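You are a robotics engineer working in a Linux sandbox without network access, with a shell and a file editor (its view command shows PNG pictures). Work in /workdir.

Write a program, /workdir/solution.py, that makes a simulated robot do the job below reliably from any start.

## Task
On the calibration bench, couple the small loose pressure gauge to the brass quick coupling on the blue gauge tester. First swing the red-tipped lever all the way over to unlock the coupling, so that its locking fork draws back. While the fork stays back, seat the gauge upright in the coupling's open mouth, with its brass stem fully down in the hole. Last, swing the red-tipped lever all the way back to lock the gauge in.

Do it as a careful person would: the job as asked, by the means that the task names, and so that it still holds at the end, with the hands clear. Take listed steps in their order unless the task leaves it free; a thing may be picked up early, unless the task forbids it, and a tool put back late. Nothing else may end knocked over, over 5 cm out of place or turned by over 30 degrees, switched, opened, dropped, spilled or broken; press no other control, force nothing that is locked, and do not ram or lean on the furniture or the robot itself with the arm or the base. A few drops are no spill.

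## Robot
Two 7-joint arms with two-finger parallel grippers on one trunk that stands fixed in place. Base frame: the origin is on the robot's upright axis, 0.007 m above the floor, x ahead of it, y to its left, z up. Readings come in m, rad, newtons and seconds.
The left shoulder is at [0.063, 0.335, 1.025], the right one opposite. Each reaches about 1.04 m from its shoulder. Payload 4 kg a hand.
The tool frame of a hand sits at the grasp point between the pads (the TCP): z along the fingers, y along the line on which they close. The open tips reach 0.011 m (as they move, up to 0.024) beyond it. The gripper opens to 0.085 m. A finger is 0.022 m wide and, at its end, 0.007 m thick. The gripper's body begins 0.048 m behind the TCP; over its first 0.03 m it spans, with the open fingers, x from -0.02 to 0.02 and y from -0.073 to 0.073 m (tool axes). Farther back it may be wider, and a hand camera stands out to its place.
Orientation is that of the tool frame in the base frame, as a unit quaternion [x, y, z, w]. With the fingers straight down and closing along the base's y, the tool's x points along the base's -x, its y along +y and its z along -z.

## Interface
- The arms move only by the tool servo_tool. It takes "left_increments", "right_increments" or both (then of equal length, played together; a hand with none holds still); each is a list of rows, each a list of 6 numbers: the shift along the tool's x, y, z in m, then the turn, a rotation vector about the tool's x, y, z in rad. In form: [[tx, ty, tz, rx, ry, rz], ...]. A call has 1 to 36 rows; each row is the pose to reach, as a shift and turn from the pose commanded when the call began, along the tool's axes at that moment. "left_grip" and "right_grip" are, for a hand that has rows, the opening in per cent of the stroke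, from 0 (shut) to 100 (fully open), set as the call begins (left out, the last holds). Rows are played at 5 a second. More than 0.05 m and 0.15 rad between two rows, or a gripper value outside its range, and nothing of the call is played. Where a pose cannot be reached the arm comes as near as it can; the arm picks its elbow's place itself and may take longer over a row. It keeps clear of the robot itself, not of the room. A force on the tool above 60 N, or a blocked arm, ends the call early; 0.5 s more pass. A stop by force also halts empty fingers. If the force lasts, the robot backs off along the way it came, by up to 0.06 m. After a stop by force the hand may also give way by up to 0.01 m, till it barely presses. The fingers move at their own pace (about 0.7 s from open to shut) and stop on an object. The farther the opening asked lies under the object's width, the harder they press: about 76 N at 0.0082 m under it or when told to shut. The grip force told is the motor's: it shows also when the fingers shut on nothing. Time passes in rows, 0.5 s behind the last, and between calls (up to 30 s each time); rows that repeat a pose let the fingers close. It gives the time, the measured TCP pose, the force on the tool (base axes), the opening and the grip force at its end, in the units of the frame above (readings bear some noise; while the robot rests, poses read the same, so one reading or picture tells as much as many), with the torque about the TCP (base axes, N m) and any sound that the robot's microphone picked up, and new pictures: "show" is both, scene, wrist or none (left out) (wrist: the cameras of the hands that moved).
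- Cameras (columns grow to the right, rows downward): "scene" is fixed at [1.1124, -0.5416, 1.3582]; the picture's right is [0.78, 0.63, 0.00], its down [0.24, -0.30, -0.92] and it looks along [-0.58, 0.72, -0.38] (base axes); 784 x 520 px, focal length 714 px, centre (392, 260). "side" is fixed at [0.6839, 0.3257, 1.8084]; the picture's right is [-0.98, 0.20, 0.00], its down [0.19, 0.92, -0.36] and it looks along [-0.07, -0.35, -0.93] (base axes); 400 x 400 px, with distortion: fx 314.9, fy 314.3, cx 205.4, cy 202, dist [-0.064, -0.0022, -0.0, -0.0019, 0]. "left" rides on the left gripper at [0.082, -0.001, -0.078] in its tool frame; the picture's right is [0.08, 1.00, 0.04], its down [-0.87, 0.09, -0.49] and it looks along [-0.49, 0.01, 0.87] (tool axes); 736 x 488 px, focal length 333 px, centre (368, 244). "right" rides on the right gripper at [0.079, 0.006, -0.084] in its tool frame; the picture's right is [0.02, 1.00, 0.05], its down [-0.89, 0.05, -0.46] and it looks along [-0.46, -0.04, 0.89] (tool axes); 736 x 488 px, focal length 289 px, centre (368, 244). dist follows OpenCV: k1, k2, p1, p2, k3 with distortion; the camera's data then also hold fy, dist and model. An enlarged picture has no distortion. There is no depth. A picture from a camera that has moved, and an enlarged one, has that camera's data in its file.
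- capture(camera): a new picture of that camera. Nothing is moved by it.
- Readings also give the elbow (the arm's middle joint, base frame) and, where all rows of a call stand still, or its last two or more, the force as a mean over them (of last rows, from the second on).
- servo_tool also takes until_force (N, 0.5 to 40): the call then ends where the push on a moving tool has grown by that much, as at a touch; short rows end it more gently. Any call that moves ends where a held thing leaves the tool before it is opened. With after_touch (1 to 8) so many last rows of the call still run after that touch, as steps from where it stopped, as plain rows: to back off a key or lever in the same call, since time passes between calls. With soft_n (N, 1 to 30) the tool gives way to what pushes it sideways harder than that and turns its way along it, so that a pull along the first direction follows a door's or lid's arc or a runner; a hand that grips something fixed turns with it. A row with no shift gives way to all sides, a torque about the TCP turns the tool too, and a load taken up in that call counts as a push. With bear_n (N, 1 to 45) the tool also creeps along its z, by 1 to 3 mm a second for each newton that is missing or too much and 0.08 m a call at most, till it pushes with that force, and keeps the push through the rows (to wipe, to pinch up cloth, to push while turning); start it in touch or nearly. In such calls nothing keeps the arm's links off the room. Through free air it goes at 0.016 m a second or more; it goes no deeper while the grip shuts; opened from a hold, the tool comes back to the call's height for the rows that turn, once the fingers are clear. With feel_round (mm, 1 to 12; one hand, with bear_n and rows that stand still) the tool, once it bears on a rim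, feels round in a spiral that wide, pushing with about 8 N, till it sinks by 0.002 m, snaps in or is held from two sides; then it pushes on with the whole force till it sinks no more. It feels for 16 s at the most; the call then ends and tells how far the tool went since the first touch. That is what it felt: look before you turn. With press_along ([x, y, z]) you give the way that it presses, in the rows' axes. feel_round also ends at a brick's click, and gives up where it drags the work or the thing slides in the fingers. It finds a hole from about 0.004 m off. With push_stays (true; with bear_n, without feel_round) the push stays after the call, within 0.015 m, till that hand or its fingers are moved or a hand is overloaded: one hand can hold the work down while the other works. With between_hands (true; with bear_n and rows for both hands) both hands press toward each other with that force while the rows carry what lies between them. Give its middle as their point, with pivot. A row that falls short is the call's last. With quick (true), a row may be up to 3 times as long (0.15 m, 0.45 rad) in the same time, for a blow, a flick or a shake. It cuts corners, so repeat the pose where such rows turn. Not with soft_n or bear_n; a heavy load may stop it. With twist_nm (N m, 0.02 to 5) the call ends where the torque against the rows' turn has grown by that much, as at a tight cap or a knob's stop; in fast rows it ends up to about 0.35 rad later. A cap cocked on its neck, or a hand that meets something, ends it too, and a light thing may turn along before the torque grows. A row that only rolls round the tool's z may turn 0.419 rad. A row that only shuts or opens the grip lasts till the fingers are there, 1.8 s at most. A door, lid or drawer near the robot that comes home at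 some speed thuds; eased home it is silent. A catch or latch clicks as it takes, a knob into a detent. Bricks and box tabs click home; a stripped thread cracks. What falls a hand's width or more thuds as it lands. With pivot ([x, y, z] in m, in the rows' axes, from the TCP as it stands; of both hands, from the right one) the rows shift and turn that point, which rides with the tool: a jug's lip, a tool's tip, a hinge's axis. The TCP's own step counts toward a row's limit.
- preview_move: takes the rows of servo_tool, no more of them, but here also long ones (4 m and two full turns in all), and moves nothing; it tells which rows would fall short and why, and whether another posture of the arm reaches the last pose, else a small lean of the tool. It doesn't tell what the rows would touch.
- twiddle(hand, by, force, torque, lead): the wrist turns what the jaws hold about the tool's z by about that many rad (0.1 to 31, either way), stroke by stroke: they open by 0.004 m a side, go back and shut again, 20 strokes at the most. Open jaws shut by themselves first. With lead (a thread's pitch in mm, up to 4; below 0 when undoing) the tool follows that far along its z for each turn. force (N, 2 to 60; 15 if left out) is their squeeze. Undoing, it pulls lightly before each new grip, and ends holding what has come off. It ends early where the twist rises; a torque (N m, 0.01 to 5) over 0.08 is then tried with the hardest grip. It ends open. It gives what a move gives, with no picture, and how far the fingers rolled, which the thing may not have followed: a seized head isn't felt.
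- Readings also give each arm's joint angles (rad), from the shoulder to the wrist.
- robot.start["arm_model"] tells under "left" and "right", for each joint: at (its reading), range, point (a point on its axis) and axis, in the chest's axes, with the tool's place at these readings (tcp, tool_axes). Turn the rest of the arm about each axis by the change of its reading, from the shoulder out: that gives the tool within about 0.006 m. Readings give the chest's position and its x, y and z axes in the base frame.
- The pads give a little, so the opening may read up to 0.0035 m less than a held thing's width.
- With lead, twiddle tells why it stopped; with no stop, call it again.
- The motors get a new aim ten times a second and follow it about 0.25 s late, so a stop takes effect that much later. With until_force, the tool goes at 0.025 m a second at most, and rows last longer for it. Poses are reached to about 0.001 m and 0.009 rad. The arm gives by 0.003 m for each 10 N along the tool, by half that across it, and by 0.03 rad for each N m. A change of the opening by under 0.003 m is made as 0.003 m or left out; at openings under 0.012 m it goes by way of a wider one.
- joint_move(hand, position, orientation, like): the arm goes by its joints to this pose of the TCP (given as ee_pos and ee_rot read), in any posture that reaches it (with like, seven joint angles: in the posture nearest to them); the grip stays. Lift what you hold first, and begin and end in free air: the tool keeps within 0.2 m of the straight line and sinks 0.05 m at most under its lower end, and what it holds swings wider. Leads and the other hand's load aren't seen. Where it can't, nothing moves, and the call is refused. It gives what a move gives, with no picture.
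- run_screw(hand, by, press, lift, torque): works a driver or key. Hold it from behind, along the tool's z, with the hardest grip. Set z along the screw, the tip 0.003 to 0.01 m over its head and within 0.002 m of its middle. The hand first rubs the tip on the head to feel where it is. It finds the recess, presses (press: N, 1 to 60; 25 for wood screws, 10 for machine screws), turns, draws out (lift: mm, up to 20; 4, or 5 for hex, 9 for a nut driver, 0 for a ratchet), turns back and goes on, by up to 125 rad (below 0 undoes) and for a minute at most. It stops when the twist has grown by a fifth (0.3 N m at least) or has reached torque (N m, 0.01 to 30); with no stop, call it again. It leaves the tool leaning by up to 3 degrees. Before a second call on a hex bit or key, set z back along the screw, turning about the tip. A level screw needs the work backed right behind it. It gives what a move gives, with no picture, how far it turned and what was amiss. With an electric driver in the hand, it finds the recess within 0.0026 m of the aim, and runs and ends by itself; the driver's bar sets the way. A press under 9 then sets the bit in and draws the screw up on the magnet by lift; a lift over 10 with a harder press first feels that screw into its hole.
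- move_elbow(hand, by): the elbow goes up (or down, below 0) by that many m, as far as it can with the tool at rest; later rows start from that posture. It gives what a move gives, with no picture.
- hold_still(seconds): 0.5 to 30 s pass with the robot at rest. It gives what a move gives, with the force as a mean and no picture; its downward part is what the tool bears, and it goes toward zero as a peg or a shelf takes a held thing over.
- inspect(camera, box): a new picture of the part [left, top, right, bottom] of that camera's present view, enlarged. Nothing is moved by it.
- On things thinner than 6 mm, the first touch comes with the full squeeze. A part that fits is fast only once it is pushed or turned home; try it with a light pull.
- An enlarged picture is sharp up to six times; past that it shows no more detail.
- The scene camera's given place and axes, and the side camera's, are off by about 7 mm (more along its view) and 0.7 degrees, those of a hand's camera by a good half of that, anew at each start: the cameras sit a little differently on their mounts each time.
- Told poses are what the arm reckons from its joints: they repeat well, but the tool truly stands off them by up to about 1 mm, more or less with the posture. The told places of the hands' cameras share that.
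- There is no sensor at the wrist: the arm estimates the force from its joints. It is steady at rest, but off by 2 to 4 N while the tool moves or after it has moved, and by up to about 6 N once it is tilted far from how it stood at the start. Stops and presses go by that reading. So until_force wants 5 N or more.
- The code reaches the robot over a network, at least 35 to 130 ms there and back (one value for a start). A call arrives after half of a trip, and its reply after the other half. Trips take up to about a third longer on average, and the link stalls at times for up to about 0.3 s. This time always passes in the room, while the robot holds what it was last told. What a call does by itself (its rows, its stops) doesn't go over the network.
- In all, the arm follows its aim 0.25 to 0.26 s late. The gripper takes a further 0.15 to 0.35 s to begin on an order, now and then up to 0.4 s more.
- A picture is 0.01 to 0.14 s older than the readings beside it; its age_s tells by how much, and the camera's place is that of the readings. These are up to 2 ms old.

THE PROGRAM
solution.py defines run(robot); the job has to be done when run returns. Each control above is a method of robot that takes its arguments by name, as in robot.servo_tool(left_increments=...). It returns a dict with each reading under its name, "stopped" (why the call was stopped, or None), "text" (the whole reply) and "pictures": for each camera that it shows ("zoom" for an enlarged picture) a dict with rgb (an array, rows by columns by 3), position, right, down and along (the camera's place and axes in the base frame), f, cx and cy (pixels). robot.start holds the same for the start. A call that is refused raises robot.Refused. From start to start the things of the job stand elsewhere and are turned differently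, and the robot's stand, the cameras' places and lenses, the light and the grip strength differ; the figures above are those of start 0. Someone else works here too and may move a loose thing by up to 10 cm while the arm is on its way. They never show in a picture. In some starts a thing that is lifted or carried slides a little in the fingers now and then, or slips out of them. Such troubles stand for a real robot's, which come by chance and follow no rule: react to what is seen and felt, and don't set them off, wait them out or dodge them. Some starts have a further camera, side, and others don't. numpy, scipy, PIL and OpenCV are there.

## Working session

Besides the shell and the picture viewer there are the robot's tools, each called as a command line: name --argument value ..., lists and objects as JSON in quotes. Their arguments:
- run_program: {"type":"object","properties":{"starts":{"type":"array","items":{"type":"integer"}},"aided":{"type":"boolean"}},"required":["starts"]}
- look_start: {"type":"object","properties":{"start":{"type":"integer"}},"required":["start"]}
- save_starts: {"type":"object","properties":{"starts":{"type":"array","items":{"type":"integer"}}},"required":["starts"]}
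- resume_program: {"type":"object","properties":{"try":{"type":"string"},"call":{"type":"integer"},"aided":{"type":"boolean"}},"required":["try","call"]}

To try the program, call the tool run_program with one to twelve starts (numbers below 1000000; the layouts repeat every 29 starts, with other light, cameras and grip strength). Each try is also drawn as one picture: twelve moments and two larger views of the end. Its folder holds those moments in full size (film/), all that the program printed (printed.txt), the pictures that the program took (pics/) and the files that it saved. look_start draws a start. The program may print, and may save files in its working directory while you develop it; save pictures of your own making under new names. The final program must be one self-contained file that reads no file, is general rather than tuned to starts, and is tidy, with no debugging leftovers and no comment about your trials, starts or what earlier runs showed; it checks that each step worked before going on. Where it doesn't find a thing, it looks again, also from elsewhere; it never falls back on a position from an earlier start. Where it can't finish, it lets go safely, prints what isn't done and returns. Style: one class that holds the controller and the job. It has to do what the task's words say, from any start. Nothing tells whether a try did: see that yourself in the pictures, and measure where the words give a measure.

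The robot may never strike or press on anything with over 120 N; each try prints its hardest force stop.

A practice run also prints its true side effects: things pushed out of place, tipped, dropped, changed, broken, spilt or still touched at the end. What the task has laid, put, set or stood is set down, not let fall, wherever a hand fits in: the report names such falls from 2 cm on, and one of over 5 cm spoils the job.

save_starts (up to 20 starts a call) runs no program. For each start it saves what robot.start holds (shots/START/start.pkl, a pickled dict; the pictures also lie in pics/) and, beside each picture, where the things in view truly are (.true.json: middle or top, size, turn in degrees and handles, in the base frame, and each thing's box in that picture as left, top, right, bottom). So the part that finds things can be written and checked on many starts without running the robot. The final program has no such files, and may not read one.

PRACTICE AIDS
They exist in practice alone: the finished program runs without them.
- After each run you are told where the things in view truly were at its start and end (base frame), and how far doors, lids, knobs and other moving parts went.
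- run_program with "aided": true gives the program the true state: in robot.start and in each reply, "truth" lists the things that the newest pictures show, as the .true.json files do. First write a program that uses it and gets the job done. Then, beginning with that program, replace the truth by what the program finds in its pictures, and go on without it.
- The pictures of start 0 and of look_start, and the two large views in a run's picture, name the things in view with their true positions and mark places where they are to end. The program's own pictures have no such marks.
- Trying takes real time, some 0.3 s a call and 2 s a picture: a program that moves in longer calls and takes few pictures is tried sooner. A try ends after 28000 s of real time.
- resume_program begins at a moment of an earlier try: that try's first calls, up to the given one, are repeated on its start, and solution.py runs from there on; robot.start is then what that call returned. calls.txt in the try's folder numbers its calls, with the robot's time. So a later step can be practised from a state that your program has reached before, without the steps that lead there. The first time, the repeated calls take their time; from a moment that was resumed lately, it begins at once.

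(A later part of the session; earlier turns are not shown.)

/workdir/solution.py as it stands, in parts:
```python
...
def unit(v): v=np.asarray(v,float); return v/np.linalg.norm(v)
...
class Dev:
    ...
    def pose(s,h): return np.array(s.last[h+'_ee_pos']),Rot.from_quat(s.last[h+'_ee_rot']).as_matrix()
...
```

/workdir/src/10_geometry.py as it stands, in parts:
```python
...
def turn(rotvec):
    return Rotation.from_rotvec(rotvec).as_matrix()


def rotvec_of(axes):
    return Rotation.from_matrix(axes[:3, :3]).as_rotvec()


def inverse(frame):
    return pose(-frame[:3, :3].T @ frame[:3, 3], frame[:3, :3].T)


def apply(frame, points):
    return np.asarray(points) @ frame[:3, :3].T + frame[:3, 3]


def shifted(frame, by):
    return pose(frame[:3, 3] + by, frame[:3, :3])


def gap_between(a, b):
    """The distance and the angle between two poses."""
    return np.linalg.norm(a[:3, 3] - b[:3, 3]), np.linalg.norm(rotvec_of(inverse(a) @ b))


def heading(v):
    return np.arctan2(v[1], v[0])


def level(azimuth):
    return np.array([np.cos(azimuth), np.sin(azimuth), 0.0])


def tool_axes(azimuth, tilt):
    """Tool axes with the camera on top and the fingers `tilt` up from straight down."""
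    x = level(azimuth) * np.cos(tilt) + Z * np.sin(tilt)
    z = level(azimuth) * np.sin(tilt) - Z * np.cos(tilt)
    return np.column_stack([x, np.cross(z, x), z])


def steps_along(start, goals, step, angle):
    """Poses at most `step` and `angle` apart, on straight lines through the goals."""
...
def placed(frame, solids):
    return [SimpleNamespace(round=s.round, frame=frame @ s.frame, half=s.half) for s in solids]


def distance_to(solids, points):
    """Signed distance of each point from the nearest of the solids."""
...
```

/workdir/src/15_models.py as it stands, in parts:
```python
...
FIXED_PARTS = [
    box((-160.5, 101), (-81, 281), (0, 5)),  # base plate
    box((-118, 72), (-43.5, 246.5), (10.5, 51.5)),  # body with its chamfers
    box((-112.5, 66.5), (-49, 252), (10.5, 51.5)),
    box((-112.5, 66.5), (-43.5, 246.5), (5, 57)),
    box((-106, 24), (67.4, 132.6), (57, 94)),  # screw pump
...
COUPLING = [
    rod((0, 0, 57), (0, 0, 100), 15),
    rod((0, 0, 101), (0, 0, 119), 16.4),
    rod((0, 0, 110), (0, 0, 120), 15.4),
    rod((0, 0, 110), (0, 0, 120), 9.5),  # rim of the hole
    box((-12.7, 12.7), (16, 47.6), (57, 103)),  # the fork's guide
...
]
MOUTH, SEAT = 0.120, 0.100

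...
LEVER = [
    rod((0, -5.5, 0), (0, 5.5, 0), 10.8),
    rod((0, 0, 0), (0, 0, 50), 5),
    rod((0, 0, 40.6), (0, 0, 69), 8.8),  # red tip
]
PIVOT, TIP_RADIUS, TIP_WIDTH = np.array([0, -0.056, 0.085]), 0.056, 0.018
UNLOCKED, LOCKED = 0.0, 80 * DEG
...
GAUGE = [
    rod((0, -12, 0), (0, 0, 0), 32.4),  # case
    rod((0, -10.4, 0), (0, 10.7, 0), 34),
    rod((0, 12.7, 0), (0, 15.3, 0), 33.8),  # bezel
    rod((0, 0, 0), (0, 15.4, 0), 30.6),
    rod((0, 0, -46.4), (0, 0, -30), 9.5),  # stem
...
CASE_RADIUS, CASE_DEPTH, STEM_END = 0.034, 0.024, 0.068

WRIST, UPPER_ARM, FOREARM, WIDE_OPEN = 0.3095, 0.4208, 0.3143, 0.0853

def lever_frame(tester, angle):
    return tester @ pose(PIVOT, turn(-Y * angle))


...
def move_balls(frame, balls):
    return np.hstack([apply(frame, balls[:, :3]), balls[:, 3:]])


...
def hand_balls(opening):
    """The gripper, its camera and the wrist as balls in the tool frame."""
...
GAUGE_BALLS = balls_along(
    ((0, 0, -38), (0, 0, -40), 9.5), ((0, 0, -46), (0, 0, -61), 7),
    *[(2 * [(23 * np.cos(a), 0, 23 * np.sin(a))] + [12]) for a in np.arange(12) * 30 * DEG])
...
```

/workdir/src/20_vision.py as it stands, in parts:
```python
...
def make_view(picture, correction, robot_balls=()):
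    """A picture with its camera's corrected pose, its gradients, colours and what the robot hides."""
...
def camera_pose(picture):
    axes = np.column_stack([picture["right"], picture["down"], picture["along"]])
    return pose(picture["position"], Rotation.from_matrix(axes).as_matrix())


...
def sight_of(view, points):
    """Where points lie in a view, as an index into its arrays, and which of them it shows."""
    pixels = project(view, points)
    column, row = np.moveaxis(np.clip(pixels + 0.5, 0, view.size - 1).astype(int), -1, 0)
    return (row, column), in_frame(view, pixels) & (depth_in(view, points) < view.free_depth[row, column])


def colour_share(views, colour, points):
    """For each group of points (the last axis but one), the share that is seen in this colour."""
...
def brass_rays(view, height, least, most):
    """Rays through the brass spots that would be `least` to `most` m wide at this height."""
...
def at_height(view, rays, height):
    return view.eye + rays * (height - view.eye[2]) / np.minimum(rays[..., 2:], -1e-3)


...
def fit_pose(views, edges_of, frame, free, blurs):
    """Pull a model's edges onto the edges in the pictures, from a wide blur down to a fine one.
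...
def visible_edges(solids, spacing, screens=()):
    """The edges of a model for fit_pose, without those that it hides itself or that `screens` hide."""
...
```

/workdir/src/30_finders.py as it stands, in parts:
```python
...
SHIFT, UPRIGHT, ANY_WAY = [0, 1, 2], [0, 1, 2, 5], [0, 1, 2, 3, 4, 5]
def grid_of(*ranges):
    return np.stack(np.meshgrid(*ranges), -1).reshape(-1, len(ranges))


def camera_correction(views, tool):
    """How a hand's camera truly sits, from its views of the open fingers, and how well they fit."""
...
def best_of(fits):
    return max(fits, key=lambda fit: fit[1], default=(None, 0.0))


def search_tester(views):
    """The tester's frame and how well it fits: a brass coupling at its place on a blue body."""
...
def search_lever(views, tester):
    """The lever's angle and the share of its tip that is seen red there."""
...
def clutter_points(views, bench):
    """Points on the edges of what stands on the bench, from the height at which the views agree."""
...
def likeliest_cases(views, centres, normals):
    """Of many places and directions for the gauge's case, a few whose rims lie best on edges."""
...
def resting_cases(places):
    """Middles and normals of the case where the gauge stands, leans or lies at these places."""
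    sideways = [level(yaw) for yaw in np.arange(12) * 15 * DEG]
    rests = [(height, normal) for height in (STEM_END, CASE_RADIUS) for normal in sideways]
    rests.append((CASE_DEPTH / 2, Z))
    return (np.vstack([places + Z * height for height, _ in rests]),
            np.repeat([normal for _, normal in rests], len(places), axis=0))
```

```bash
cd /workdir && cat >> src/30_finders.py <<'E'


def cases_by_brass(views, bench, on_tester):
    """Middles and normals of the case all round each small brass thing that three views agree on."""
    stems = np.vstack([at_height(view, brass_rays(view, bench, 0.003, 0.03), height)
                       for view in views for height in bench + np.arange(0, 0.15, 0.004)])
    stems = stems[distance_to(on_tester, stems) > 0.002]
    stems = stems[colour_share(views, "brass", stems[:, None]) >= 0.5]
    stems = stems[sum(sight_of(view, stems)[1] for view in views) >= 3]
    axes = Rotation.random(5000, random_state=0).as_matrix()
    centres = []
    while len(stems) and len(centres) < 12:
        near = np.linalg.norm(stems - stems[0], axis=1) < 0.02
        centres.append(stems[near].mean(0) + axes[:, :, 2] * np.linspace(0.044, 0.064, len(axes))[:, None])
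        stems = stems[~near]
    return np.reshape(centres, (-1, 3)), np.tile(axes[:, :, 1], (len(centres), 1))


def fit_gauge(views, case, bench, screens):
    """The whole gauge's frame and how well it fits, from a rough frame of its case."""
    edges_of = visible_edges(GAUGE[:4], 0.003, screens)
    case, _ = best_of([fit_pose(views, edges_of, case @ pose(axes=turn(Z * flip)), ANY_WAY,
                                (0.003, 0.002, 0.001, 0.0005)) for flip in (0, np.pi)])
    frames = [case @ pose(axes=turn(Y * spin)) for spin in np.arange(0, 360, 2) * DEG]
    stem = grid_of((-0.004, 0, 0.004), 0, (-0.038, -0.043, -0.048, -0.052, -0.0655))
    stems = np.array([apply(frame, stem) for frame in frames])
    lowest = stems[..., 2].min(1)
    score = colour_share(views, "brass", stems) - 0.5 * lowest - (lowest < bench - 0.005)
    return fit_pose(views, visible_edges(GAUGE, 0.0015, screens), frames[score.argmax()], ANY_WAY,
                    (0.0015, 0.0008, 0.0005, 0.0003))


def stem_share(views, gauge):
    """The share of the gauge's stem that looks like brass in the view that shows it best."""
    stem = apply(gauge, np.outer(np.linspace(-0.04, -0.066, 12), Z))
    return max(colour_share([view], "brass", stem) for view in views)
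E
cat > src/40_planning.py <<'E'


# ---------------------------------------------------------------- choosing grips and postures

def grip_on(place, closing, pointing, short, width, cost):
    """A way to hold a thing: the tool in the thing's frame, with the TCP `short` of `place`."""
    axes = np.column_stack([np.cross(closing, pointing), closing, pointing])
    return SimpleNamespace(tool=pose(place - pointing * short, axes), width=width,
                           opening=round(width + 0.016, 3), cost=cost)


def gauge_grips():
    """Grips on the case, by its two faces or across its rim, that leave the stem free."""
    grips = []
    for side, swing in grid_of((1, -1), np.arange(-110, 111, 10) * DEG):
        grips += [grip_on(0 * X, Y * side, turn(Y * swing) @ -Z, short, CASE_DEPTH, cost)
                  for short, cost in ((0.005, 0.0), (0.018, 0.8))]
        for slant in np.arange(-45, 46, 15) * DEG:
            spin, cost = turn(Y * slant), 1.0 + 2 * slant ** 2
            grips += [grip_on(0 * X, spin @ X * side, spin @ turn(X * swing) @ -Z, short, 2 * CASE_RADIUS,
                              cost + 40 * short) for short in (0.002, 0.007 + 0.008 * np.sin(swing) ** 2)]
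    return [grip for grip in grips
            if distance_to(GAUGE[4:], apply(grip.tool, hand_balls(grip.opening)[:, :3])).min() > 0.01]


def lever_grips():
    """Grips on the lever's red tip."""
    return [grip_on(Z * TIP_RADIUS, turn(Z * spin) @ -Y, turn(Z * spin) @ turn(Y * swing) @ -Z, short,
                    TIP_WIDTH, 0.5 * spin ** 2 + 60 * short)
            for spin, swing, short in grid_of(np.arange(-90, 91, 15) * DEG, np.arange(-100, 101, 10) * DEG,
                                              (0.006, 0.013))]


def arm_strain(shoulder, tools):
    """How awkward tool poses are for an arm with its elbow up; infinite where out of reach."""
    pointing = tools[..., :3, 2]
    wrist = tools[..., :3, 3] - pointing * WRIST - shoulder
    reach, out = np.linalg.norm(wrist, axis=-1), unit(wrist)
    hinge = unit(np.cross(Z, out))
    part = ((UPPER_ARM ** 2 - FOREARM ** 2 + reach ** 2) / (2 * reach))[..., None]
    elbow = out * part + np.cross(out, hinge) * np.sqrt(np.maximum(UPPER_ARM ** 2 - part ** 2, 0))
    forearm = unit(wrist - elbow)
    straight = (forearm * pointing).sum(-1, keepdims=True)
    top = np.cross(forearm, hinge)
    top = top - (forearm + pointing) * (top * pointing).sum(-1, keepdims=True) / np.maximum(1 + straight, 1e-6)
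    bend = np.arccos(np.clip(straight[..., 0], -1, 1))
    roll = np.arccos(np.clip((top * tools[..., :3, 0]).sum(-1), -1, 1))
    strain = (np.maximum(np.abs(reach - 0.52) - 0.1, 0) / 0.06) ** 2 + (bend / 1.3) ** 4 + (roll / 1.2) ** 2
    possible = (reach > 0.32) & (reach < 0.71) & (bend < 1.9) & (roll < 2.7) & (wrist[..., 0] > 0.03)
    return np.where(possible, strain, np.inf)


def within_reach(shoulder, tool):
    """The tool pose, shifted if its wrist would be too near to the shoulder or too far from it."""
    wrist = apply(tool, -Z * WRIST) - shoulder
    return shifted(tool, unit(wrist) * np.clip(np.linalg.norm(wrist), 0.32, 0.71) - wrist)


def tightness(clearance, ample=0.015):
    """The cost of passing something this closely."""
    return np.where(clearance > 0.0015, np.maximum(ample / np.maximum(clearance, 1e-4) - 1, 0), np.inf)


def cheapest(bounds, examine):
    """The result and cost of the best option; examine(index) gives a result and a further cost."""
    best, least = None, np.inf
    for index in np.argsort(bounds):
        if bounds[index] >= least:
            break
        result, extra = examine(index)
        if bounds[index] + extra < least:
            best, least = result, bounds[index] + extra
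    return best, least
E
cat > src/50_job.py <<'E'


# ---------------------------------------------------------------- the controller and the job

HANDS = ("left", "right")
OTHER = {"left": "right", "right": "left"}
SIDE = {"left": 1, "right": -1}
STAND_OFF = 0.06  # how far from a grip the last, straight stretch begins
HOVER = 0.014  # how far over the coupling's mouth the stem is lined up


class GaugeJob:
    """Unlocks the tester's coupling, seats the loose gauge in it and locks it again."""

    def __init__(self, robot):
        self.robot = robot
        self.readings = dict(robot.start)
        chest = pose(robot.start["chest position"], np.transpose(robot.start["chest axes"]))
        self.shoulder = {hand: apply(chest, robot.start["arm_model"][hand]["point"][1]) for hand in HANDS}
        self.lens = {hand: robot.start["pictures"][hand] for hand in HANDS}
        self.mount = {hand: inverse(self.tool(hand)) @ camera_pose(self.lens[hand]) for hand in HANDS}
        self.correction = {hand: np.eye(4) for hand in HANDS}
        self.tester = None  # the tester's frame
        self.lever = LOCKED  # the lever's angle from upright
        self.gauge = None  # the gauge's frame while it rests at a known place
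        self.held = None  # while a hand holds the gauge: that hand, its grip and the gauge's frame in it
        self.clutter = None  # points on the other things on the bench
        self.gauge_grips, self.lever_grips = gauge_grips(), lever_grips()

    # ------------------------------------------------------------ the job

    def run(self):
        steps = [("finding the tester and the gauge", self.look_around),
                 ("unlocking the coupling", lambda: self.swing_lever(UNLOCKED)),
                 ("seating the gauge", self.seat_gauge),
                 ("locking the gauge in", self.lock_gauge)]
        try:
            while steps:
                note("STEP", steps[0][0])  #DBG
                steps[0][1]()
                steps.pop(0)
        except (RuntimeError, self.robot.Refused) as trouble:
            print(f"Not done: {', '.join(name for name, _ in steps)} ({trouble}).")
        self.clear_hands()

    def look_around(self):
        for hand in HANDS:
            self.rest(hand)
        for hand in HANDS:
            self.calibrate(hand)
        self.find_tester()
        self.find_gauge(apply(self.tester, (-0.08, -0.17, 0)))
        self.inspect_coupling(self.nearest_hand(self.tester[:3, 3]))

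    def lock_gauge(self):
        views = self.swing_lever(LOCKED)
        if not self.gauge_is_seated(views):
            raise RuntimeError("the gauge is no longer seated")

    def clear_hands(self):
        for hand in HANDS:
            try:
                if self.held and self.held.hand == hand:
                    self.set_gauge_aside()
                self.rest(hand)
            except (RuntimeError, self.robot.Refused) as trouble:
                print(f"Not done: drawing the {hand} hand back ({trouble}).")

    # ------------------------------------------------------------ the lever

    def swing_lever(self, goal):
        """Swing the lever to its stop at `goal`, stroke by stroke; returns the views that show it there."""
        for _ in range(12):
            hand, grip, end = self.plan_stroke(goal)
            self.stroke(hand, grip, end, np.sign(goal - LOCKED / 2) * (end == goal))
            if end == goal or abs(self.lever - end) > 15 * DEG:
                views = self.inspect_coupling(hand)
                if abs(self.lever - goal) < 3.5 * DEG:
                    return views
        raise RuntimeError("the lever does not reach its stop")

    def plan_stroke(self, goal):
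        """The hand, grip and end angle for the next stroke, in which the hand turns with the lever."""
        counts = (1, 2, 3, 4, 6, 10)
        ends = [goal + (self.lever - goal) * (1 - 1 / count) for count in counts]
        levers = np.array([[lever_frame(self.tester, angle) for angle in np.linspace(self.lever, end, 4)]
                           for end in ends])
        tools = levers[None] @ np.array([grip.tool for grip in self.lever_grips])[:, None, None]
        bounds = np.array([arm_strain(self.shoulder[hand], tools).max(-1) for hand in HANDS])
        bounds += np.array([[grip.cost] for grip in self.lever_grips]) + counts

        def examine(index):
            h, g, e = np.unravel_index(index, bounds.shape)
            hand, grip, arc = HANDS[h], self.lever_grips[g], tools[g, e]
            balls = hand_balls(grip.opening)
            cost = tightness(self.clearance(None, balls, arc, "lever").min())
            if cost < np.inf:
                cost = max(cost, *(self.way_out(hand, balls, tool, "lever")[1] for tool in arc[[0, -1]]))
            return (hand, grip, ends[e]), cost

        plan, cost = cheapest(bounds.ravel(), examine)
        if plan is None:
            raise RuntimeError("no grip on the lever is free")
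        note("stroke", plan[0], self.lever / DEG, plan[2] / DEG, "cost", cost, describe(lever_frame(self.tester, self.lever) @ plan[1].tool))  #DBG
        return plan

    def stroke(self, hand, grip, end, home):
        """Grip the lever, turn it to `end` and let go; with `home` (+1 or -1), push on that way to its stop."""
        arc = [lever_frame(self.tester, angle) @ grip.tool
               for angle in np.linspace(self.lever, end, int(abs(end - self.lever) / (2.5 * DEG)) + 2)]
        self.stand_off(hand, grip, arc[0], "lever")
        if self.take_hold(hand, grip, arc[0]):
            tip = apply(inverse(grip.tool), Z * TIP_RADIUS)

            def feel():
                x, _, z = apply(inverse(self.tester) @ self.tool(hand), tip) - PIVOT
                self.lever = np.arctan2(-x, z)
                onward = -lever_frame(self.tester, self.lever)[:3, 0] * home
                note_lever(self, hand, np.hypot(x, z))  #DBG
                return onward, -onward @ self.readings[f"{hand}_ft_force"]

            aim = arc[-1]
            stopped = self.move(hand, arc[1:], settle=0)
            onward, push = feel()
            for _ in range(12 if home else 0):
                if stopped or push > 30:
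                    break
                stopped = self.move(hand, [shifted(aim, onward * 0.002)], start=aim, settle=0)
                aim = shifted(aim, onward * 0.002)
                onward, push = feel()
            if not stopped:
                self.move(hand, [self.tool(hand)], start=aim, step=0.005)
            feel()  #DBG
        self.let_go(hand, grip, "lever")

    # ------------------------------------------------------------ the gauge

    def seat_gauge(self):
        near = self.gauge[:3, 3]
        for _ in range(10):
            if self.gauge is None:
                self.find_gauge(near)
            near = self.gauge[:3, 3]
            hand, grip, seat = self.plan_pick()
            self.rest(OTHER[hand])
            if not self.pick_gauge(hand, grip):
                continue
            if seat is None:
                near = self.set_gauge_aside()
            elif self.insert_gauge(seat):
                return
        raise RuntimeError("the gauge does not go into the coupling")

    def plan_seat(self, hand, grip, in_hand):
        """The frame of the seated gauge, turned to suit a hand that holds it so, and its cost."""
        seats = np.array([self.tester @ pose(Z * (SEAT + STEM_END), turn(Z * yaw))
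                          for yaw in np.arange(0, 360, 10) * DEG])
        tools = seats @ inverse(in_hand)
        balls = hand_balls(grip.opening)
        return cheapest(arm_strain(self.shoulder[hand], tools),
                        lambda index: (seats[index], self.way_out(hand, balls, tools[index], "gauge")[1]))

    def plan_pick(self):
        """The hand and grip for the gauge, and its seat; no seat if no free grip also suits the coupling."""
        tools = self.gauge @ np.array([grip.tool for grip in self.gauge_grips])
        bounds = np.array([arm_strain(self.shoulder[hand], tools) for hand in HANDS])
        bounds += [grip.cost for grip in self.gauge_grips]

        def examine(index):
            h, g = np.unravel_index(index, bounds.shape)
            hand, grip = HANDS[h], self.gauge_grips[g]
            seat, cost = None, self.way_out(hand, hand_balls(grip.opening), tools[g], "gauge")[1]
            if cost < np.inf:
                seat, seat_cost = self.plan_seat(hand, grip, inverse(grip.tool))
                seat, cost = (seat, cost + seat_cost) if seat_cost < 6 else (None, cost + 6)
            return (hand, grip, seat), cost

        plan, cost = cheapest(bounds.ravel(), examine)
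        if plan is None:
            raise RuntimeError("no grip on the gauge is free")
        note("pick", plan[0], plan[1].width, plan[1].cost, "cost", cost, describe(self.gauge @ plan[1].tool), "seat", plan[2] is not None and describe(plan[2] @ plan[1].tool))  #DBG
        return plan

    def pick_gauge(self, hand, grip):
        """Take the gauge and lift it a little; False if it is not where it was seen."""
        self.stand_off(hand, grip, self.gauge @ grip.tool, "gauge")
        view = self.picture(hand, self.gauge[:3, 3], 0.14)
        seen, share = fit_pose([view], visible_edges(GAUGE, 0.0015), self.gauge, [0, 1], (0.002, 0.001, 0.0005))
        note_gauge("last look", self, seen, share, self.gauge)  #DBG
        if share > 0.15 and gap_between(seen, self.gauge)[0] < 0.004:
            if self.take_hold(hand, grip, self.gauge @ grip.tool):
                self.held = SimpleNamespace(hand=hand, grip=grip, gauge=inverse(grip.tool))
                self.gauge = None
                lifted, _ = self.way_out(hand, self.balls_of(hand), self.tool(hand), "gauge", skip=0.01)
                self.move(hand, [lifted], step=0.01)
                return self.held is not None
            self.let_go(hand, grip, "gauge")
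        self.gauge = None
        return False

    def insert_gauge(self, seat):
        """Line the held gauge up over the coupling as the other hand sees it, seat it and let go."""
        hand, grip = self.held.hand, self.held.grip
        rise = Z * (MOUTH - SEAT + HOVER)
        self.travel(hand, shifted(seat, rise + Z * 0.015) @ inverse(self.held.gauge))
        for _ in range(5):
            if not self.held:
                return False
            seat = pose(apply(self.tester, Z * (SEAT + STEM_END)), seat[:3, :3])
            self.move(hand, [shifted(seat, rise) @ inverse(self.held.gauge)], step=0.008, angle=0.04)
            views = self.inspect_coupling(OTHER[hand])
            if not self.held:
                return False
            seen, share = fit_gauge(views, self.tool(hand) @ self.held.gauge, 0, self.tester_solids())
            note_gauge("held", self, seen, share, shifted(seat, rise))  #DBG
            if share < 0.2:
                continue
            self.held.gauge = inverse(self.tool(hand)) @ seen
            seat = pose(apply(self.tester, Z * (SEAT + STEM_END)), turn(Z * heading(seen[:3, 0])))
            off, lean = gap_between(seen, shifted(seat, rise))
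            if off > 0.004 or lean > 5 * DEG:
                continue
            seated = seat @ inverse(self.held.gauge)
            self.move(hand, [shifted(seated, rise - Z * (HOVER - 0.004))], step=0.004, angle=0.03)
            self.move(hand, [shifted(seated, -Z * 0.008)], step=0.002, until_force=8, settle=0)
            high = self.tool(hand)[2, 3] - seated[2, 3]
            note("pressed", high * 1000, self.readings[f"{hand}_ft_force"])  #DBG
            if high < 0.003:
                self.let_go(hand, grip, "gauge")
                self.gauge = seat
                if self.gauge_is_seated(self.inspect_coupling(OTHER[hand])):
                    return True
                self.gauge = None
                return False
            self.move(hand, [shifted(self.tool(hand), rise - Z * high)], step=0.005)
        return False

    def gauge_is_seated(self, views):
        seen, share = fit_gauge(views, self.gauge, 0, self.tester_solids())
        note_gauge("seated", self, seen, share, self.gauge)  #DBG
        x, y, z = apply(inverse(self.tester), seen[:3, 3])
        return share > 0.2 and np.hypot(x, y) < 0.008 and abs(z - SEAT - STEM_END) < 0.003

    def set_gauge_aside(self):
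        raise RuntimeError("aside")

    # ------------------------------------------------------------ looking

    def picture(self, hand, target=None, span=0.0):
        """A view from a hand's camera; with a target, enlarged to be `span` m high there."""
        if target is None:
            picture = self.robot.capture(camera=hand)["pictures"][hand]
        else:
            lens = self.lens[hand]
            size = np.array(lens["rgb"].shape[1::-1])
            local = apply(inverse(self.tool(hand) @ self.mount[hand] @ self.correction[hand]), target)
            half = size / 2 * np.clip(span * lens["f"] / local[2] / size[1], 1 / 6, 0.95)
            middle = np.clip(local[:2] / local[2] * lens["f"] + (lens["cx"], lens["cy"]), half, size - half)
            corners = [int(edge) for edge in (*middle - half, *middle + half)]
            picture = self.robot.inspect(camera=hand, box=corners)["pictures"]["zoom"]
        note_picture(self, hand, picture)  #DBG
        return make_view(picture, self.correction[hand], np.vstack([self.hand_in_room(h) for h in HANDS]))

    def calibrate(self, hand):
        """Find how the hand's camera sits on its bracket, from where it sees the fingers."""
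        for outward in (0, 15, 30):
            if outward:
                self.swing_arm(hand, SIDE[hand] * outward * DEG)
            tool = self.tool(hand)
            views = [self.picture(hand, apply(tool, (0.005, 0.05 * side, -0.02)), 0.058) for side in (1, -1)]
            for view in views:
                view.free_depth[:] = 9
            correction, share = camera_correction(views, tool)
            note("calib", hand, share, correction[:3, 3] * 1000, rotvec_of(correction) / DEG)  #DBG
            if share > 0.55:
                self.correction[hand] = correction
                return
        raise RuntimeError(f"the {hand} camera does not see its fingers")

    def find_tester(self):
        for azimuth in (None, 40, -40, 15):
            for hand in HANDS[::int(np.sign(azimuth))] if azimuth else ():
                self.swing_arm(hand, azimuth * DEG)
            tester, share = search_tester([self.picture(hand) for hand in HANDS])
            note_tester("tester", tester, share)  #DBG
            if share > 0.3:
                self.tester = tester
                return
        raise RuntimeError("the tester is not in sight")

    def find_gauge(self, near):
        """Search the bench for the gauge, first about `near`, and map what else stands there."""
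        bench = self.tester[2, 3]
        elsewhere = apply(self.tester, [(-0.08, -0.1, 0), (-0.08, -0.35, 0), (-0.1, 0.15, 0), (0.1, -0.15, 0)])
        for middle in [(*near[:2], bench), *elsewhere]:
            middle = np.array(middle)
            hand = self.nearest_hand(middle)
            self.rest(OTHER[hand])
            views = [self.picture(hand) for _ in self.vantages(hand, [middle + Z * 0.05], 5, 58, 0.42, 18)]
            places = middle + grid_of(np.arange(-0.3, 0.3, 0.006), np.arange(-0.36, 0.36, 0.006), 0)
            cases = likeliest_cases(views, *resting_cases(places))
            edges_of = visible_edges(GAUGE[:4], 0.003, self.tester_solids())
            case, share = best_of([fit_pose(views, edges_of, case, ANY_WAY, (0.003, 0.002, 0.001, 0.0007))
                                   for case in cases])
            note_gauge("rough", self, case, share)  #DBG
            points = clutter_points(views, bench)
            self.gauge = case
            self.map_clutter(points, middle)
            targets = case[:3, 3] + grid_of((-0.02, 0.02), (-0.02, 0.02), (0, 0.02))
            close = [self.picture(hand, case[:3, 3], 0.17) for _ in self.vantages(hand, targets, 2, 42, 0.27, 50)]
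            gauge, share = fit_gauge(close, case, bench, self.tester_solids())
            note_gauge("fine", self, gauge, share, stem=stem_share(close, gauge))  #DBG
            self.gauge = gauge if share > 0.2 and stem_share(close, gauge) > 0.2 else None
            self.map_clutter(points, middle)
            if self.gauge is not None:
                return
        raise RuntimeError("the gauge is not in sight")

    def map_clutter(self, points, middle):
        """Keep the points that belong to neither tester nor gauge, as columns standing on the bench."""
        bench = self.tester[2, 3]
        points = points[distance_to(self.tester_solids(), points) > 0.012]
        if self.gauge is not None:
            points = points[distance_to(placed(self.gauge, GAUGE), points) > 0.008]
        points = points[np.argsort(-points[:, 2])]
        tops = points[np.unique(np.rint(points[:, :2] / 0.003), axis=0, return_index=True)[1]]
        columns = np.vstack([tops - Z * drop for drop in np.arange(0, 0.32, 0.008)])
        columns = columns[columns[:, 2] > bench]
        if self.clutter is not None:
            older = self.clutter.data
            columns = np.vstack([columns, older[np.linalg.norm(older[:, :2] - middle[:2], axis=1) > 0.2]])
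        self.clutter = cKDTree(np.unique(columns, axis=0))

    def inspect_coupling(self, hand):
        """Look closely at the coupling from two sides, to know its exact place and the lever's angle."""
        targets = apply(self.tester, [(0, 0, MOUTH + 0.002), (0, 0, MOUTH + 0.02), (0, -0.03, 0.1),
                                      PIVOT + Z * 0.03, PIVOT - X * 0.05 + Z * 0.02])
        middle = apply(self.tester, (-0.01, -0.025, 0.145))
        views = [self.picture(hand, middle, 0.2) for _ in self.vantages(hand, targets, 2, 35, 0.27, 50)]
        edges_of = visible_edges(COUPLING, 0.0015, placed(self.tester, FIXED_PARTS))
        tester, share = fit_pose(views, edges_of, self.tester, SHIFT, (0.002, 0.001, 0.0005, 0.0003))
        lever, redness = search_lever(views, tester)
        note_tester("coupling", tester, share, lever, redness)  #DBG
        if share < 0.15 or redness < 0.3:
            raise RuntimeError("the coupling is not in sight")
        self.tester, self.lever = tester, lever
        return views

    def vantages(self, hand, targets, count, elevation, distance, apart):
        """Bring the camera to `count` places with a clear view of the targets, `apart` degrees apart."""
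        targets = np.array(targets)
        middle = targets.mean(0)
        ahead = heading(middle - self.shoulder[hand])
        aside, rise, far = grid_of(np.arange(-96, 97, 12) * DEG, np.arange(14, 81, 11) * DEG,
                                   distance * np.array([0.85, 1, 1.25, 1.6, 2.1])).T
        ways = np.array([level(ahead + a) * np.cos(r) - Z * np.sin(r) for a, r in zip(aside, rise)])
        eyes = middle - ways * far[:, None]
        axes = [tool_axes(ahead + 0.7 * a, 102 * DEG - r) for a, r in zip(aside, rise)]
        tools = np.array([pose(eye - turned @ self.mount[hand][:3, 3], turned) for eye, turned in zip(eyes, axes)])
        bounds = (0.5 * arm_strain(self.shoulder[hand], tools) + ((rise / DEG - elevation) / 25) ** 2
                  + 1.5 * np.abs(np.log(far / distance)) + 0.1 * aside ** 2)

        def examine(index):
            cost = tightness(self.clearance(hand, self.balls_of(hand), tools[[index]])[0] - 0.02, 0.03)
            if cost < np.inf:
                lines = targets + unit(eyes[index] - targets) * np.arange(0.02, far[index], 0.008)[:, None, None]
                other = self.hand_in_room(OTHER[hand])
                gap, nearest = cKDTree(other[:, :3]).query(lines)
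                gap = np.minimum(gap - other[nearest, 3], self.room_distance(None, lines, "gauge", "lever"))
                cost += 6 * np.clip(1 - gap.min(0) / 0.012, 0, 1).mean()
            return index, cost

        for _ in range(count):
            index, cost = cheapest(bounds, examine)
            if index is None:
                raise RuntimeError("the camera finds no place to look from")
            note("vantage", hand, (ahead + aside[index]) / DEG, rise[index] / DEG, far[index], "cost", bounds[index], cost)  #DBG
            self.travel(hand, tools[index])
            yield index
            bounds += 6 * np.maximum(1 - np.arccos(np.clip(ways @ ways[index], -1, 1)) / (apart * DEG), 0)

    # ------------------------------------------------------------ what is in the way

    def tester_solids(self):
        return placed(self.tester, FIXED_PARTS + COUPLING + VENT_VALVE)

    def hand_in_room(self, hand):
        return move_balls(self.tool(hand), hand_balls(round(self.readings[f"{hand}_opening"], 3)))

    def balls_of(self, hand):
        """The hand and what it holds, as balls in the tool frame."""
        balls = hand_balls(round(self.readings[f"{hand}_opening"], 3))
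        if self.held and self.held.hand == hand:
            return np.vstack([balls, move_balls(self.held.gauge, GAUGE_BALLS)])
        return balls

    def room_distance(self, hand, points, *but):
        """Distance of points from all that is known, `but` the things named; with a hand, from the other arm too."""
        solids = self.tester_solids()
        if "lever" not in but:
            solids += placed(lever_frame(self.tester, self.lever), LEVER)
        if "gauge" not in but and self.gauge is not None:
            solids += placed(self.gauge, [GAUGE[1], rod((0, 0, -68), (0, 0, 0), 9)])
        if hand:
            other = OTHER[hand]
            elbow = np.array(self.readings[f"{other}_elbow"]) * 1000
            solids += placed(self.tool(other), HAND_WITH_MARGIN)
            solids += [rod(elbow, joint * 1000, 80)
                       for joint in (self.shoulder[other], apply(self.tool(other), -Z * WRIST))]
        if self.clutter is None:
            solids += placed(self.tester, UNSEEN_CLUTTER) if hand else []
            nearest = np.inf
        else:
            nearest = self.clutter.query(points, distance_upper_bound=0.09)[0]
        return np.minimum(np.minimum(nearest, points[..., 2] - self.tester[2, 3]), distance_to(solids, points))

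    def clearance(self, hand, balls, tools, *but):
        """For each tool pose, the least gap between these balls and the room."""
        tools = np.asarray(tools)
        centres = balls[:, :3] @ tools[:, :3, :3].transpose(0, 2, 1) + tools[:, None, :3, 3]
        return (self.room_distance(hand, centres, *but) - balls[:, 3]).min(1)

    def way_out(self, hand, balls, tool, thing, skip=0.0):
        """The end of the freest straight way from a grip on `thing` along the pads, and its cost."""
        if not skip and tightness(self.clearance(None, balls, [tool], thing)[0]) == np.inf:
            return tool @ pose(-Z * STAND_OFF), np.inf
        back, up = -tool[:3, 2], Z if skip else unit(Z - tool[:3, 1] * tool[2, 1])
        ways = [back, unit(back + up)] + [up] * bool(skip or up @ back > 0)
        paths = [[shifted(tool, way * far) for far in np.linspace(skip, STAND_OFF, 7)] for way in ways[::-1 if skip else 1]]
        costs = [tightness(self.clearance(None, balls, path, thing)) for path in paths]
        costs = [cost.max() + 0.1 * cost.mean() + 9 * (arm_strain(self.shoulder[hand], path[-1]) == np.inf)
                 for cost, path in zip(costs, paths)]
        return paths[np.argmin(costs)][-1], min(costs)

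    def route(self, hand, goal):
        """Poses on a free way to the goal, over whatever stands between."""
        start, shoulder, balls = self.tool(hand), self.shoulder[hand], self.balls_of(hand)
        easy = tool_axes(heading(start[:3, 3] + goal[:3, 3] - 2 * shoulder), 55 * DEG)
        spins = np.linspace(*(rotvec_of(easy.T @ end[:3, :3]) for end in (start, goal)), 4)
        slack = max(0.0, 0.003 - self.clearance(hand, balls, [start, goal]).min())
        lifts = [(0, 0)] + [(max(rise, 0) + over, max(-rise, 0) + over)
                            for rise in [goal[2, 3] - start[2, 3]] for over in (0, 0.04, 0.08, 0.14, 0.22, 0.3)]

        def examine(index):
            places = np.linspace(*(end[:3, 3] + Z * lift for end, lift in zip((start, goal), lifts[index])), 4)
            corners = [pose(place, easy @ turn(spin)) for place, spin in zip(places, spins)]
            path = [within_reach(shoulder, tool) for tool in steps_along(start, [*corners, goal], 0.014, 0.05)]
            cost = 0.05 * tightness(self.clearance(hand, balls, path) + slack, 0.035).sum()
            return path[::-2][::-1], cost

        path, cost = cheapest([2 * sum(lift) for lift in lifts], examine)
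        if path is None:
            raise RuntimeError(f"the {hand} hand has no free way")
        return path

    # ------------------------------------------------------------ moving

    def tool(self, hand):
        return pose(self.readings[f"{hand}_ee_pos"], Rotation.from_quat(self.readings[f"{hand}_ee_rot"]).as_matrix())

    def nearest_hand(self, place):
        return min(HANDS, key=lambda hand: np.linalg.norm(place - self.shoulder[hand]))

    def take_in(self, reply):
        """Keep a reply's readings and notice if the gauge has left the fingers; returns why it stopped."""
        self.readings.update(reply)
        if self.held and self.readings[f"{self.held.hand}_opening"] < self.held.grip.width - 0.008:
            note("LOST", reply["stopped"])  #DBG
            self.held = None
        return reply["stopped"]

    @staticmethod
    def rows(start, poses):
        return [[*map(float, step[:3, 3]), *map(float, rotvec_of(step))] for step in inverse(start) @ poses]

    def move(self, hand, goals, step=0.035, angle=0.11, start=None, settle=1, **options):
        """Go straight through the goals; returns why the robot stopped early, if it did."""
        start = self.tool(hand) if start is None else start
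        poses = steps_along(start, goals, step, angle) + [goals[-1]] * settle
        while poses:
            part, poses = poses[:27], poses[27:]
            stopped = self.take_in(self.robot.servo_tool(**{f"{hand}_increments": self.rows(start, part)}, **options))
            if stopped:
                note("STOP", stopped[:70], self.readings[f"{hand}_ft_force"])  #DBG
                return stopped
            start = part[-1]
        return None

    def set_opening(self, hand, opening):
        self.move(hand, [self.tool(hand)], settle=3, **{f"{hand}_grip": min(100.0, 100 * opening / 0.085)})

    def travel(self, hand, goal):
        path = self.route(hand, goal)
        ahead = self.rows(self.tool(hand), path[::-(len(path) // 30 + 1)][::-1])
        verdict = self.robot.preview_move(**{f"{hand}_increments": ahead})["text"]
        if "short" in verdict:
            note("SHORT", verdict, self.readings[f"{hand}_joint angles"])  #DBG
        self.move(hand, path, settle=2)
        note_arm(self, hand, goal)  #DBG
        off, askew = gap_between(self.tool(hand), goal)
        if off > 0.01 or askew > 4 * DEG:
            raise RuntimeError(f"the {hand} hand does not get there")

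    def rest_pose(self, hand, azimuth):
        return pose(self.shoulder[hand] + level(azimuth) * 0.43 + Z * 0.3, tool_axes(azimuth, 50 * DEG))

    def swing_arm(self, hand, azimuth):
        """Go by the joints to the high resting pose, elbow up, that points this way."""
        goal = self.rest_pose(hand, azimuth)
        self.take_in(self.robot.joint_move(
            hand=hand, position=goal[:3, 3].tolist(), orientation=Rotation.from_matrix(goal[:3, :3]).as_quat().tolist(),
            like=[float(-SIDE[hand] * azimuth), -0.26, 0, 1.53, 0, 1.0, 0]))
        note_arm(self, hand, goal)  #DBG

    def rest(self, hand):
        """Bring the hand up and out of the other's way."""
        if self.tester is None:
            self.swing_arm(hand, 0.0)
            return
        goal = self.rest_pose(hand, 0.5 * heading(self.tester[:3, 3]) + SIDE[hand] * 12 * DEG)
        if gap_between(self.tool(hand), goal)[0] > 0.02:
            self.travel(hand, goal)

    def stand_off(self, hand, grip, tool, thing):
        """Bring the opened hand to where its last stretch to a grip begins."""
        self.rest(OTHER[hand])
        self.set_opening(hand, grip.opening)
        self.travel(hand, self.way_out(hand, hand_balls(grip.opening), tool, thing)[0])

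    def take_hold(self, hand, grip, tool):
        """Go in and shut the fingers; tells whether they hold something as wide as expected."""
        if self.move(hand, [tool], step=0.005, until_force=12):
            return False
        self.set_opening(hand, 0)
        note("hold", self.readings[f"{hand}_opening"], self.readings[f"{hand}_finger_force"], self.readings[f"{hand}_ft_force"], (self.tool(hand) - tool)[:3, 3] * 1000)  #DBG
        return abs(self.readings[f"{hand}_opening"] - grip.width) < 0.005

    def let_go(self, hand, grip, thing):
        if self.held and self.held.hand == hand:
            self.held = None
        self.set_opening(hand, grip.opening)
        self.move(hand, [self.way_out(hand, hand_balls(grip.opening), self.tool(hand), thing)[0]], step=0.008)


def run(robot):
    robot = watched(robot)  #DBG
    GaugeJob(robot).run()
    save_log()  #DBG
E
python3 - <<'E'
s=open('/workdir/src/15_models.py').read()
s=s.replace('''MOUTH, SEAT =''','''VENT_VALVE = [box((-160, -65), (190, 230), (57, 85))]
UNSEEN_CLUTTER = [box((-290, 400), (-1200, 400), (0, 220))]
MOUTH, SEAT =''')
s=s.replace('''WRIST, UPPER_ARM''','''# Tool frame.
HAND_WITH_MARGIN = [
    rod((0, 0, -380), (0, 0, -50), 80),
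    box((-45, 45), (-85, 85), (-100, 45)),
    box((0, 125), (-70, 70), (-190, -60)),
]
WRIST, UPPER_ARM''')
open('/workdir/src/15_models.py','w').write(s)
E
cat > dev/dbg.py <<'E'


# ---- dev only
import pickle, time, traceback
LOG, TRUTH, STATE = [], {}, {'t': 0, 'calls': 0}
NOTES = open('notes.txt', 'w')
def fmt(a):
    if isinstance(a, (float, np.floating)): return f'{a:.3g}' if abs(a) < 1 else f'{a:.1f}'
    if isinstance(a, (np.ndarray, list, tuple)) and np.ndim(a) == 1: return '[' + ' '.join(f'{x:.1f}' for x in a) + ']'
    if isinstance(a, np.ndarray) and a.ndim == 0: return fmt(float(a))
    return str(a)
def note(*a):
    print(f"{STATE['t']:.0f}/{STATE['calls']}", *map(fmt, a), file=NOTES, flush=True)
def describe(T):
    z = T[:3, 2]; az, tilt = heading(z), np.arccos(-z[2]); R = tool_axes(az, tilt).T @ T[:3, :3]
    return f'(az {az/DEG:.0f} tilt {tilt/DEG:.0f} roll {heading(R[:,0])/DEG:.0f})'
class watched:
    def __init__(s, r):
        s.r = r; s.start = r.start; s.Refused = r.Refused; s.see(r.start)
    def see(s, rep):
        for t in rep.get('truth') or []: TRUTH[t['name']] = dict(t, t=STATE['calls'])
        STATE['t'] = rep.get('t', STATE['t']); return rep
    def __getattr__(s, k):
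        def f(**kw):
            STATE['calls'] += 1
            return s.see(getattr(s.r, k)(**kw))
        return f
def true_tester():
    tr = TRUTH
    if 'gauge comparator test port' not in tr or 'gauge comparator port lock' not in tr: return None
    P = np.array(tr['gauge comparator test port']['top']); ey = -unit(np.array(tr['gauge comparator port lock']['axis'])); return pose(P - Z * 0.1, np.c_[np.cross(ey, Z), ey, Z])
def true_lever(): return TRUTH.get('gauge comparator port lock', {}).get('now')
def note_tester(tag, T, share, lever=None, red=None):
    T0 = true_tester(); e = () if T0 is None or T is None else ('err', (inverse(T0) @ T)[:3, 3] * 1000, rotvec_of(inverse(T0) @ T)[2] / DEG)
    note(tag, share, *(() if T is None else (T[:3, 3] * 1000, heading(T[:3, 0]) / DEG)), *e, *(() if lever is None else ('lever', lever / DEG, red, 'true', true_lever())))
    LOG.append(dict(tag=tag, frame=T))
def note_gauge(tag, job, G, share, ref=None, stem=None):
    if G is None: return note(tag, None)
    a = [tag, share, 'at', apply(inverse(job.tester), G[:3, 3]) * 1000, 'tilt', np.arccos(G[2, 2]) / DEG, 'yaw', heading(G[:3, 0]) / DEG]
    if ref is not None: a += ['off', (G - ref)[:3, 3] * 1000, 'foot', (apply(G, -Z * .068) - apply(ref, -Z * .068)) * 1000]
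    if stem is not None: a += ['stem', stem]
    g = TRUTH.get('pressure gauge')
    if g: a += ['| err', (apply(G, -Z * 0.017) - g['centre']) * 1000, 'tilt', g.get('tilt'), 'yaw', g['yaw']]
    note(*a); LOG.append(dict(tag=tag, frame=G))
def note_lever(job, hand, r):
    L = lever_frame(job.tester, job.lever)
    note('  feel', job.lever / DEG, 'r', r * 1000, 'true', true_lever(), 'F', L[:3, :3].T @ job.readings[f'{hand}_ft_force'], 'M', L[:3, :3].T @ job.readings[f'{hand}_torque'])
def note_arm(job, hand, goal):
    off, ang = gap_between(job.tool(hand), goal)
    note('  arm', hand, job.readings[f'{hand}_joint angles'], 'elbow z', job.readings[f'{hand}_elbow'][2] * 100, 'off', off * 1000, ang / DEG)
def note_picture(job, hand, pic):
    p = dict(pic); p['rgb'] = cv2.imencode('.png', pic['rgb'])[1]
    LOG.append(dict(tag='pic', cam=hand, pic=p, K=job.correction[hand], balls=np.vstack([job.hand_in_room(h) for h in HANDS]), truth=dict(TRUTH), call=STATE['calls'],
                    readings={k: v for k, v in job.readings.items() if k not in ('pictures', 'text', 'truth')}, tester=job.tester, gauge=job.gauge, lever=job.lever, held=job.held))
    STATE['job'] = job
def save_log():
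    job = STATE.get('job')
    LOG.append(dict(tag='end', clutter=None if job is None or job.clutter is None else job.clutter.data))
    pickle.dump(LOG, open('log.pkl', 'wb'))
_run = run
def run(robot):
    try: _run(robot)
    except Exception:
        traceback.print_exc(); note(traceback.format_exc()); save_log(); raise
E
cat > build.py <<'E'
import glob,sys
src=''.join(open(f).read() for f in sorted(glob.glob('/workdir/src/*.py')))
if 'final' in sys.argv:
    src=''.join(l for l in src.splitlines(True) if '#DBG' not in l)
else:
    src+=open('/workdir/dev/dbg.py').read()
    for f in sys.argv[1:]: src+=open(f).read()
open('/workdir/solution.py','w').write(src); compile(src,'solution.py','exec'); print(len(src.splitlines()),'lines')
E
python3 build.py
```

```text
1298 lines
```

run_program --starts '[10]' --aided true

```text
start 10: the program ran to its end; ended at 67 s after 32 calls; force stops 0; side effects: none; picture: runs/011_start10/film.png
truly, at the start (base frame, m): gauge comparator port lock middle [0.816, -0.02, 0.95], turned to 80.0 degrees (shut 0.0, open 80.0); pressure gauge middle [0.657, -0.069, 0.91], turned -4.0 degrees; gauge comparator test port top [0.853, 0.034, 0.959], turned -94.0 degrees; gauge comparator screw pump middle [0.606, 0.153, 1.001], turned to -0.0 degrees (shut 0.0, open 3600.0); temperature probe middle [0.659, -0.262, 0.937], turned -94.0 degrees; temperature probe middle [0.653, -0.332, 0.937], turned -94.0 degrees; temperature probe middle [0.648, -0.402, 0.937], turned -94.0 degrees; dry block calibrator power switch middle [0.779, -0.3, 0.909], turned to -0.0 degrees (shut 0.0, open 56.0)
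truly, at the end (base frame, m): gauge comparator port lock middle [0.816, -0.02, 0.95], turned to 80.0 degrees (shut 0.0, open 80.0); pressure gauge middle [0.657, -0.069, 0.91], turned -4.0 degrees; gauge comparator test port top [0.853, 0.034, 0.959], turned -94.0 degrees; temperature probe middle [0.648, -0.402, 0.937], turned -94.0 degrees; temperature probe middle [0.653, -0.332, 0.937], turned -94.0 degrees; temperature probe middle [0.659, -0.262, 0.937], turned -94.0 degrees; gauge comparator screw pump middle [0.606, 0.153, 1.001], turned to -0.0 degrees (shut 0.0, open 3600.0)
truly, parts that move: gauge comparator port lock turns from 0 (shut) to 80 (open) degrees: 80 at the start, 80 to 80 on the way, 80 at the end; gauge comparator screw pump turns from 0 (shut) to 3600 (open) degrees: -0 at the start, -0 to -0 on the way, -0 at the end; dry block calibrator power switch turns from 0 (shut) to 56 (open) degrees: -0 at the start, -0 to -0 on the way, -0 at the end; dry block calibrator heat knob turns from 0 (shut) to 120 (open) degrees: 0 at the start, 0 to 0 on the way, 0 at the end; gauge comparator locking fork slides from 0 (shut) to 18 (open) mm: 18 at the start, 18 to 18 on the way, 18 at the end; gauge comparator vent valve turns from 0 (shut) to 90 (open) degrees: 0 at the start, 0 to 0 on the way, 0 at the end; calibration bench gauges drawer slides from 0 (shut) to 326 (open) mm: 0 at the start, 0 to 0 on the way, 0 at the end; calibration bench sensors drawer slides from 0 (shut) to 326 (open) mm: 0 at the start, 0 to 0 on the way, 0 at the end
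Not done: finding the tester and the gauge, unlocking the coupling, seating the gauge, locking the gauge in (the right hand does not get there).
```

```bash
cd /workdir && cat runs/011_start10/notes.txt
```

```text
0/0 STEP finding the tester and the gauge
8/1   arm left [0.0 -0.3 0.0 1.5 -0.0 1.0 0.0] elbow z 143.2 off 0.374 0.366
16/2   arm right [-0.0 -0.3 0.0 1.5 -0.0 1.0 0.0] elbow z 143.1 off 0.548 0.227
16/4 calib left 0.879 [0.5 -0.7 -3.6] [0.2 -0.5 -0.0]
16/6 calib right 0.858 [-2.9 1.4 4.2] [-0.1 0.3 -0.2]
16/8 tester 0.442 [851.4 33.2 860.0] -4.4 err [-1.5 -0.9 1.0] 0.147
20/10   arm left [-0.1 -0.3 0.1 1.5 0.0 1.0 -0.0] elbow z 143.2 off 0.49 0.411
20/10 vantage right 16.4 58.0 0.42 cost 0.0191 0.0191
23/12   arm right [0.1 -0.0 -0.1 1.8 -0.1 0.6 0.1] elbow z 144.5 off 0.629 0.189
23/13 vantage right -19.6 58.0 0.42 cost 0.342 0.342
26/15   arm right [0.7 0.3 -0.2 1.5 0.8 1.1 -1.3] elbow z 143.2 off 0.74 0.235
26/16 vantage right 52.4 58.0 0.42 cost 0.351 0.351
30/18   arm right [-0.8 0.4 -0.7 1.4 -0.4 0.9 1.1] elbow z 142.0 off 0.878 0.297
30/19 vantage right -19.6 36.0 0.42 cost 1.4 1.4
38/21   arm right [-1.3 -0.6 -2.1 2.0 1.1 0.6 -2.1] elbow z 136.4 off 0.38 0.233
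38/22 vantage right 16.4 80.0 0.357 cost 1.8 1.8
42/24   arm right [-2.6 -0.5 -2.5 0.9 -0.4 1.4 0.3] elbow z 138.7 off 0.69 0.303
42/25 rough 0.181 at [-89.0 -32.0 23.7] tilt 22.3 yaw -1.1 | err [96.9 76.2 -42.1] tilt 0 yaw -4.0
42/25 vantage right 38.1 47.0 0.338 cost 0.582 3.3
55/27   arm right [-2.8 -0.3 -2.8 2.1 -1.8 0.5 2.1] elbow z 142.7 off 0.289 0.156
55/28 vantage right -21.9 25.0 0.338 cost 1.6 5.7
55/29 SHORT right hand would fall short: row 9 (row 9: the arm would meet the robot's body; short by 0.025 m and 0.07 rad; another posture of the arm reaches the last pose) [-2.8 -0.3 -2.8 2.1 -1.8 0.5 2.1]
62/30   arm right [-1.5 -1.8 -1.1 2.0 -2.0 1.0 0.4] elbow z 91.4 off 85.1 15.7
67/32   arm right [-2.0 -0.6 -0.7 1.5 -1.1 1.5 0.9] elbow z 137.5 off 2.2 0.168
```

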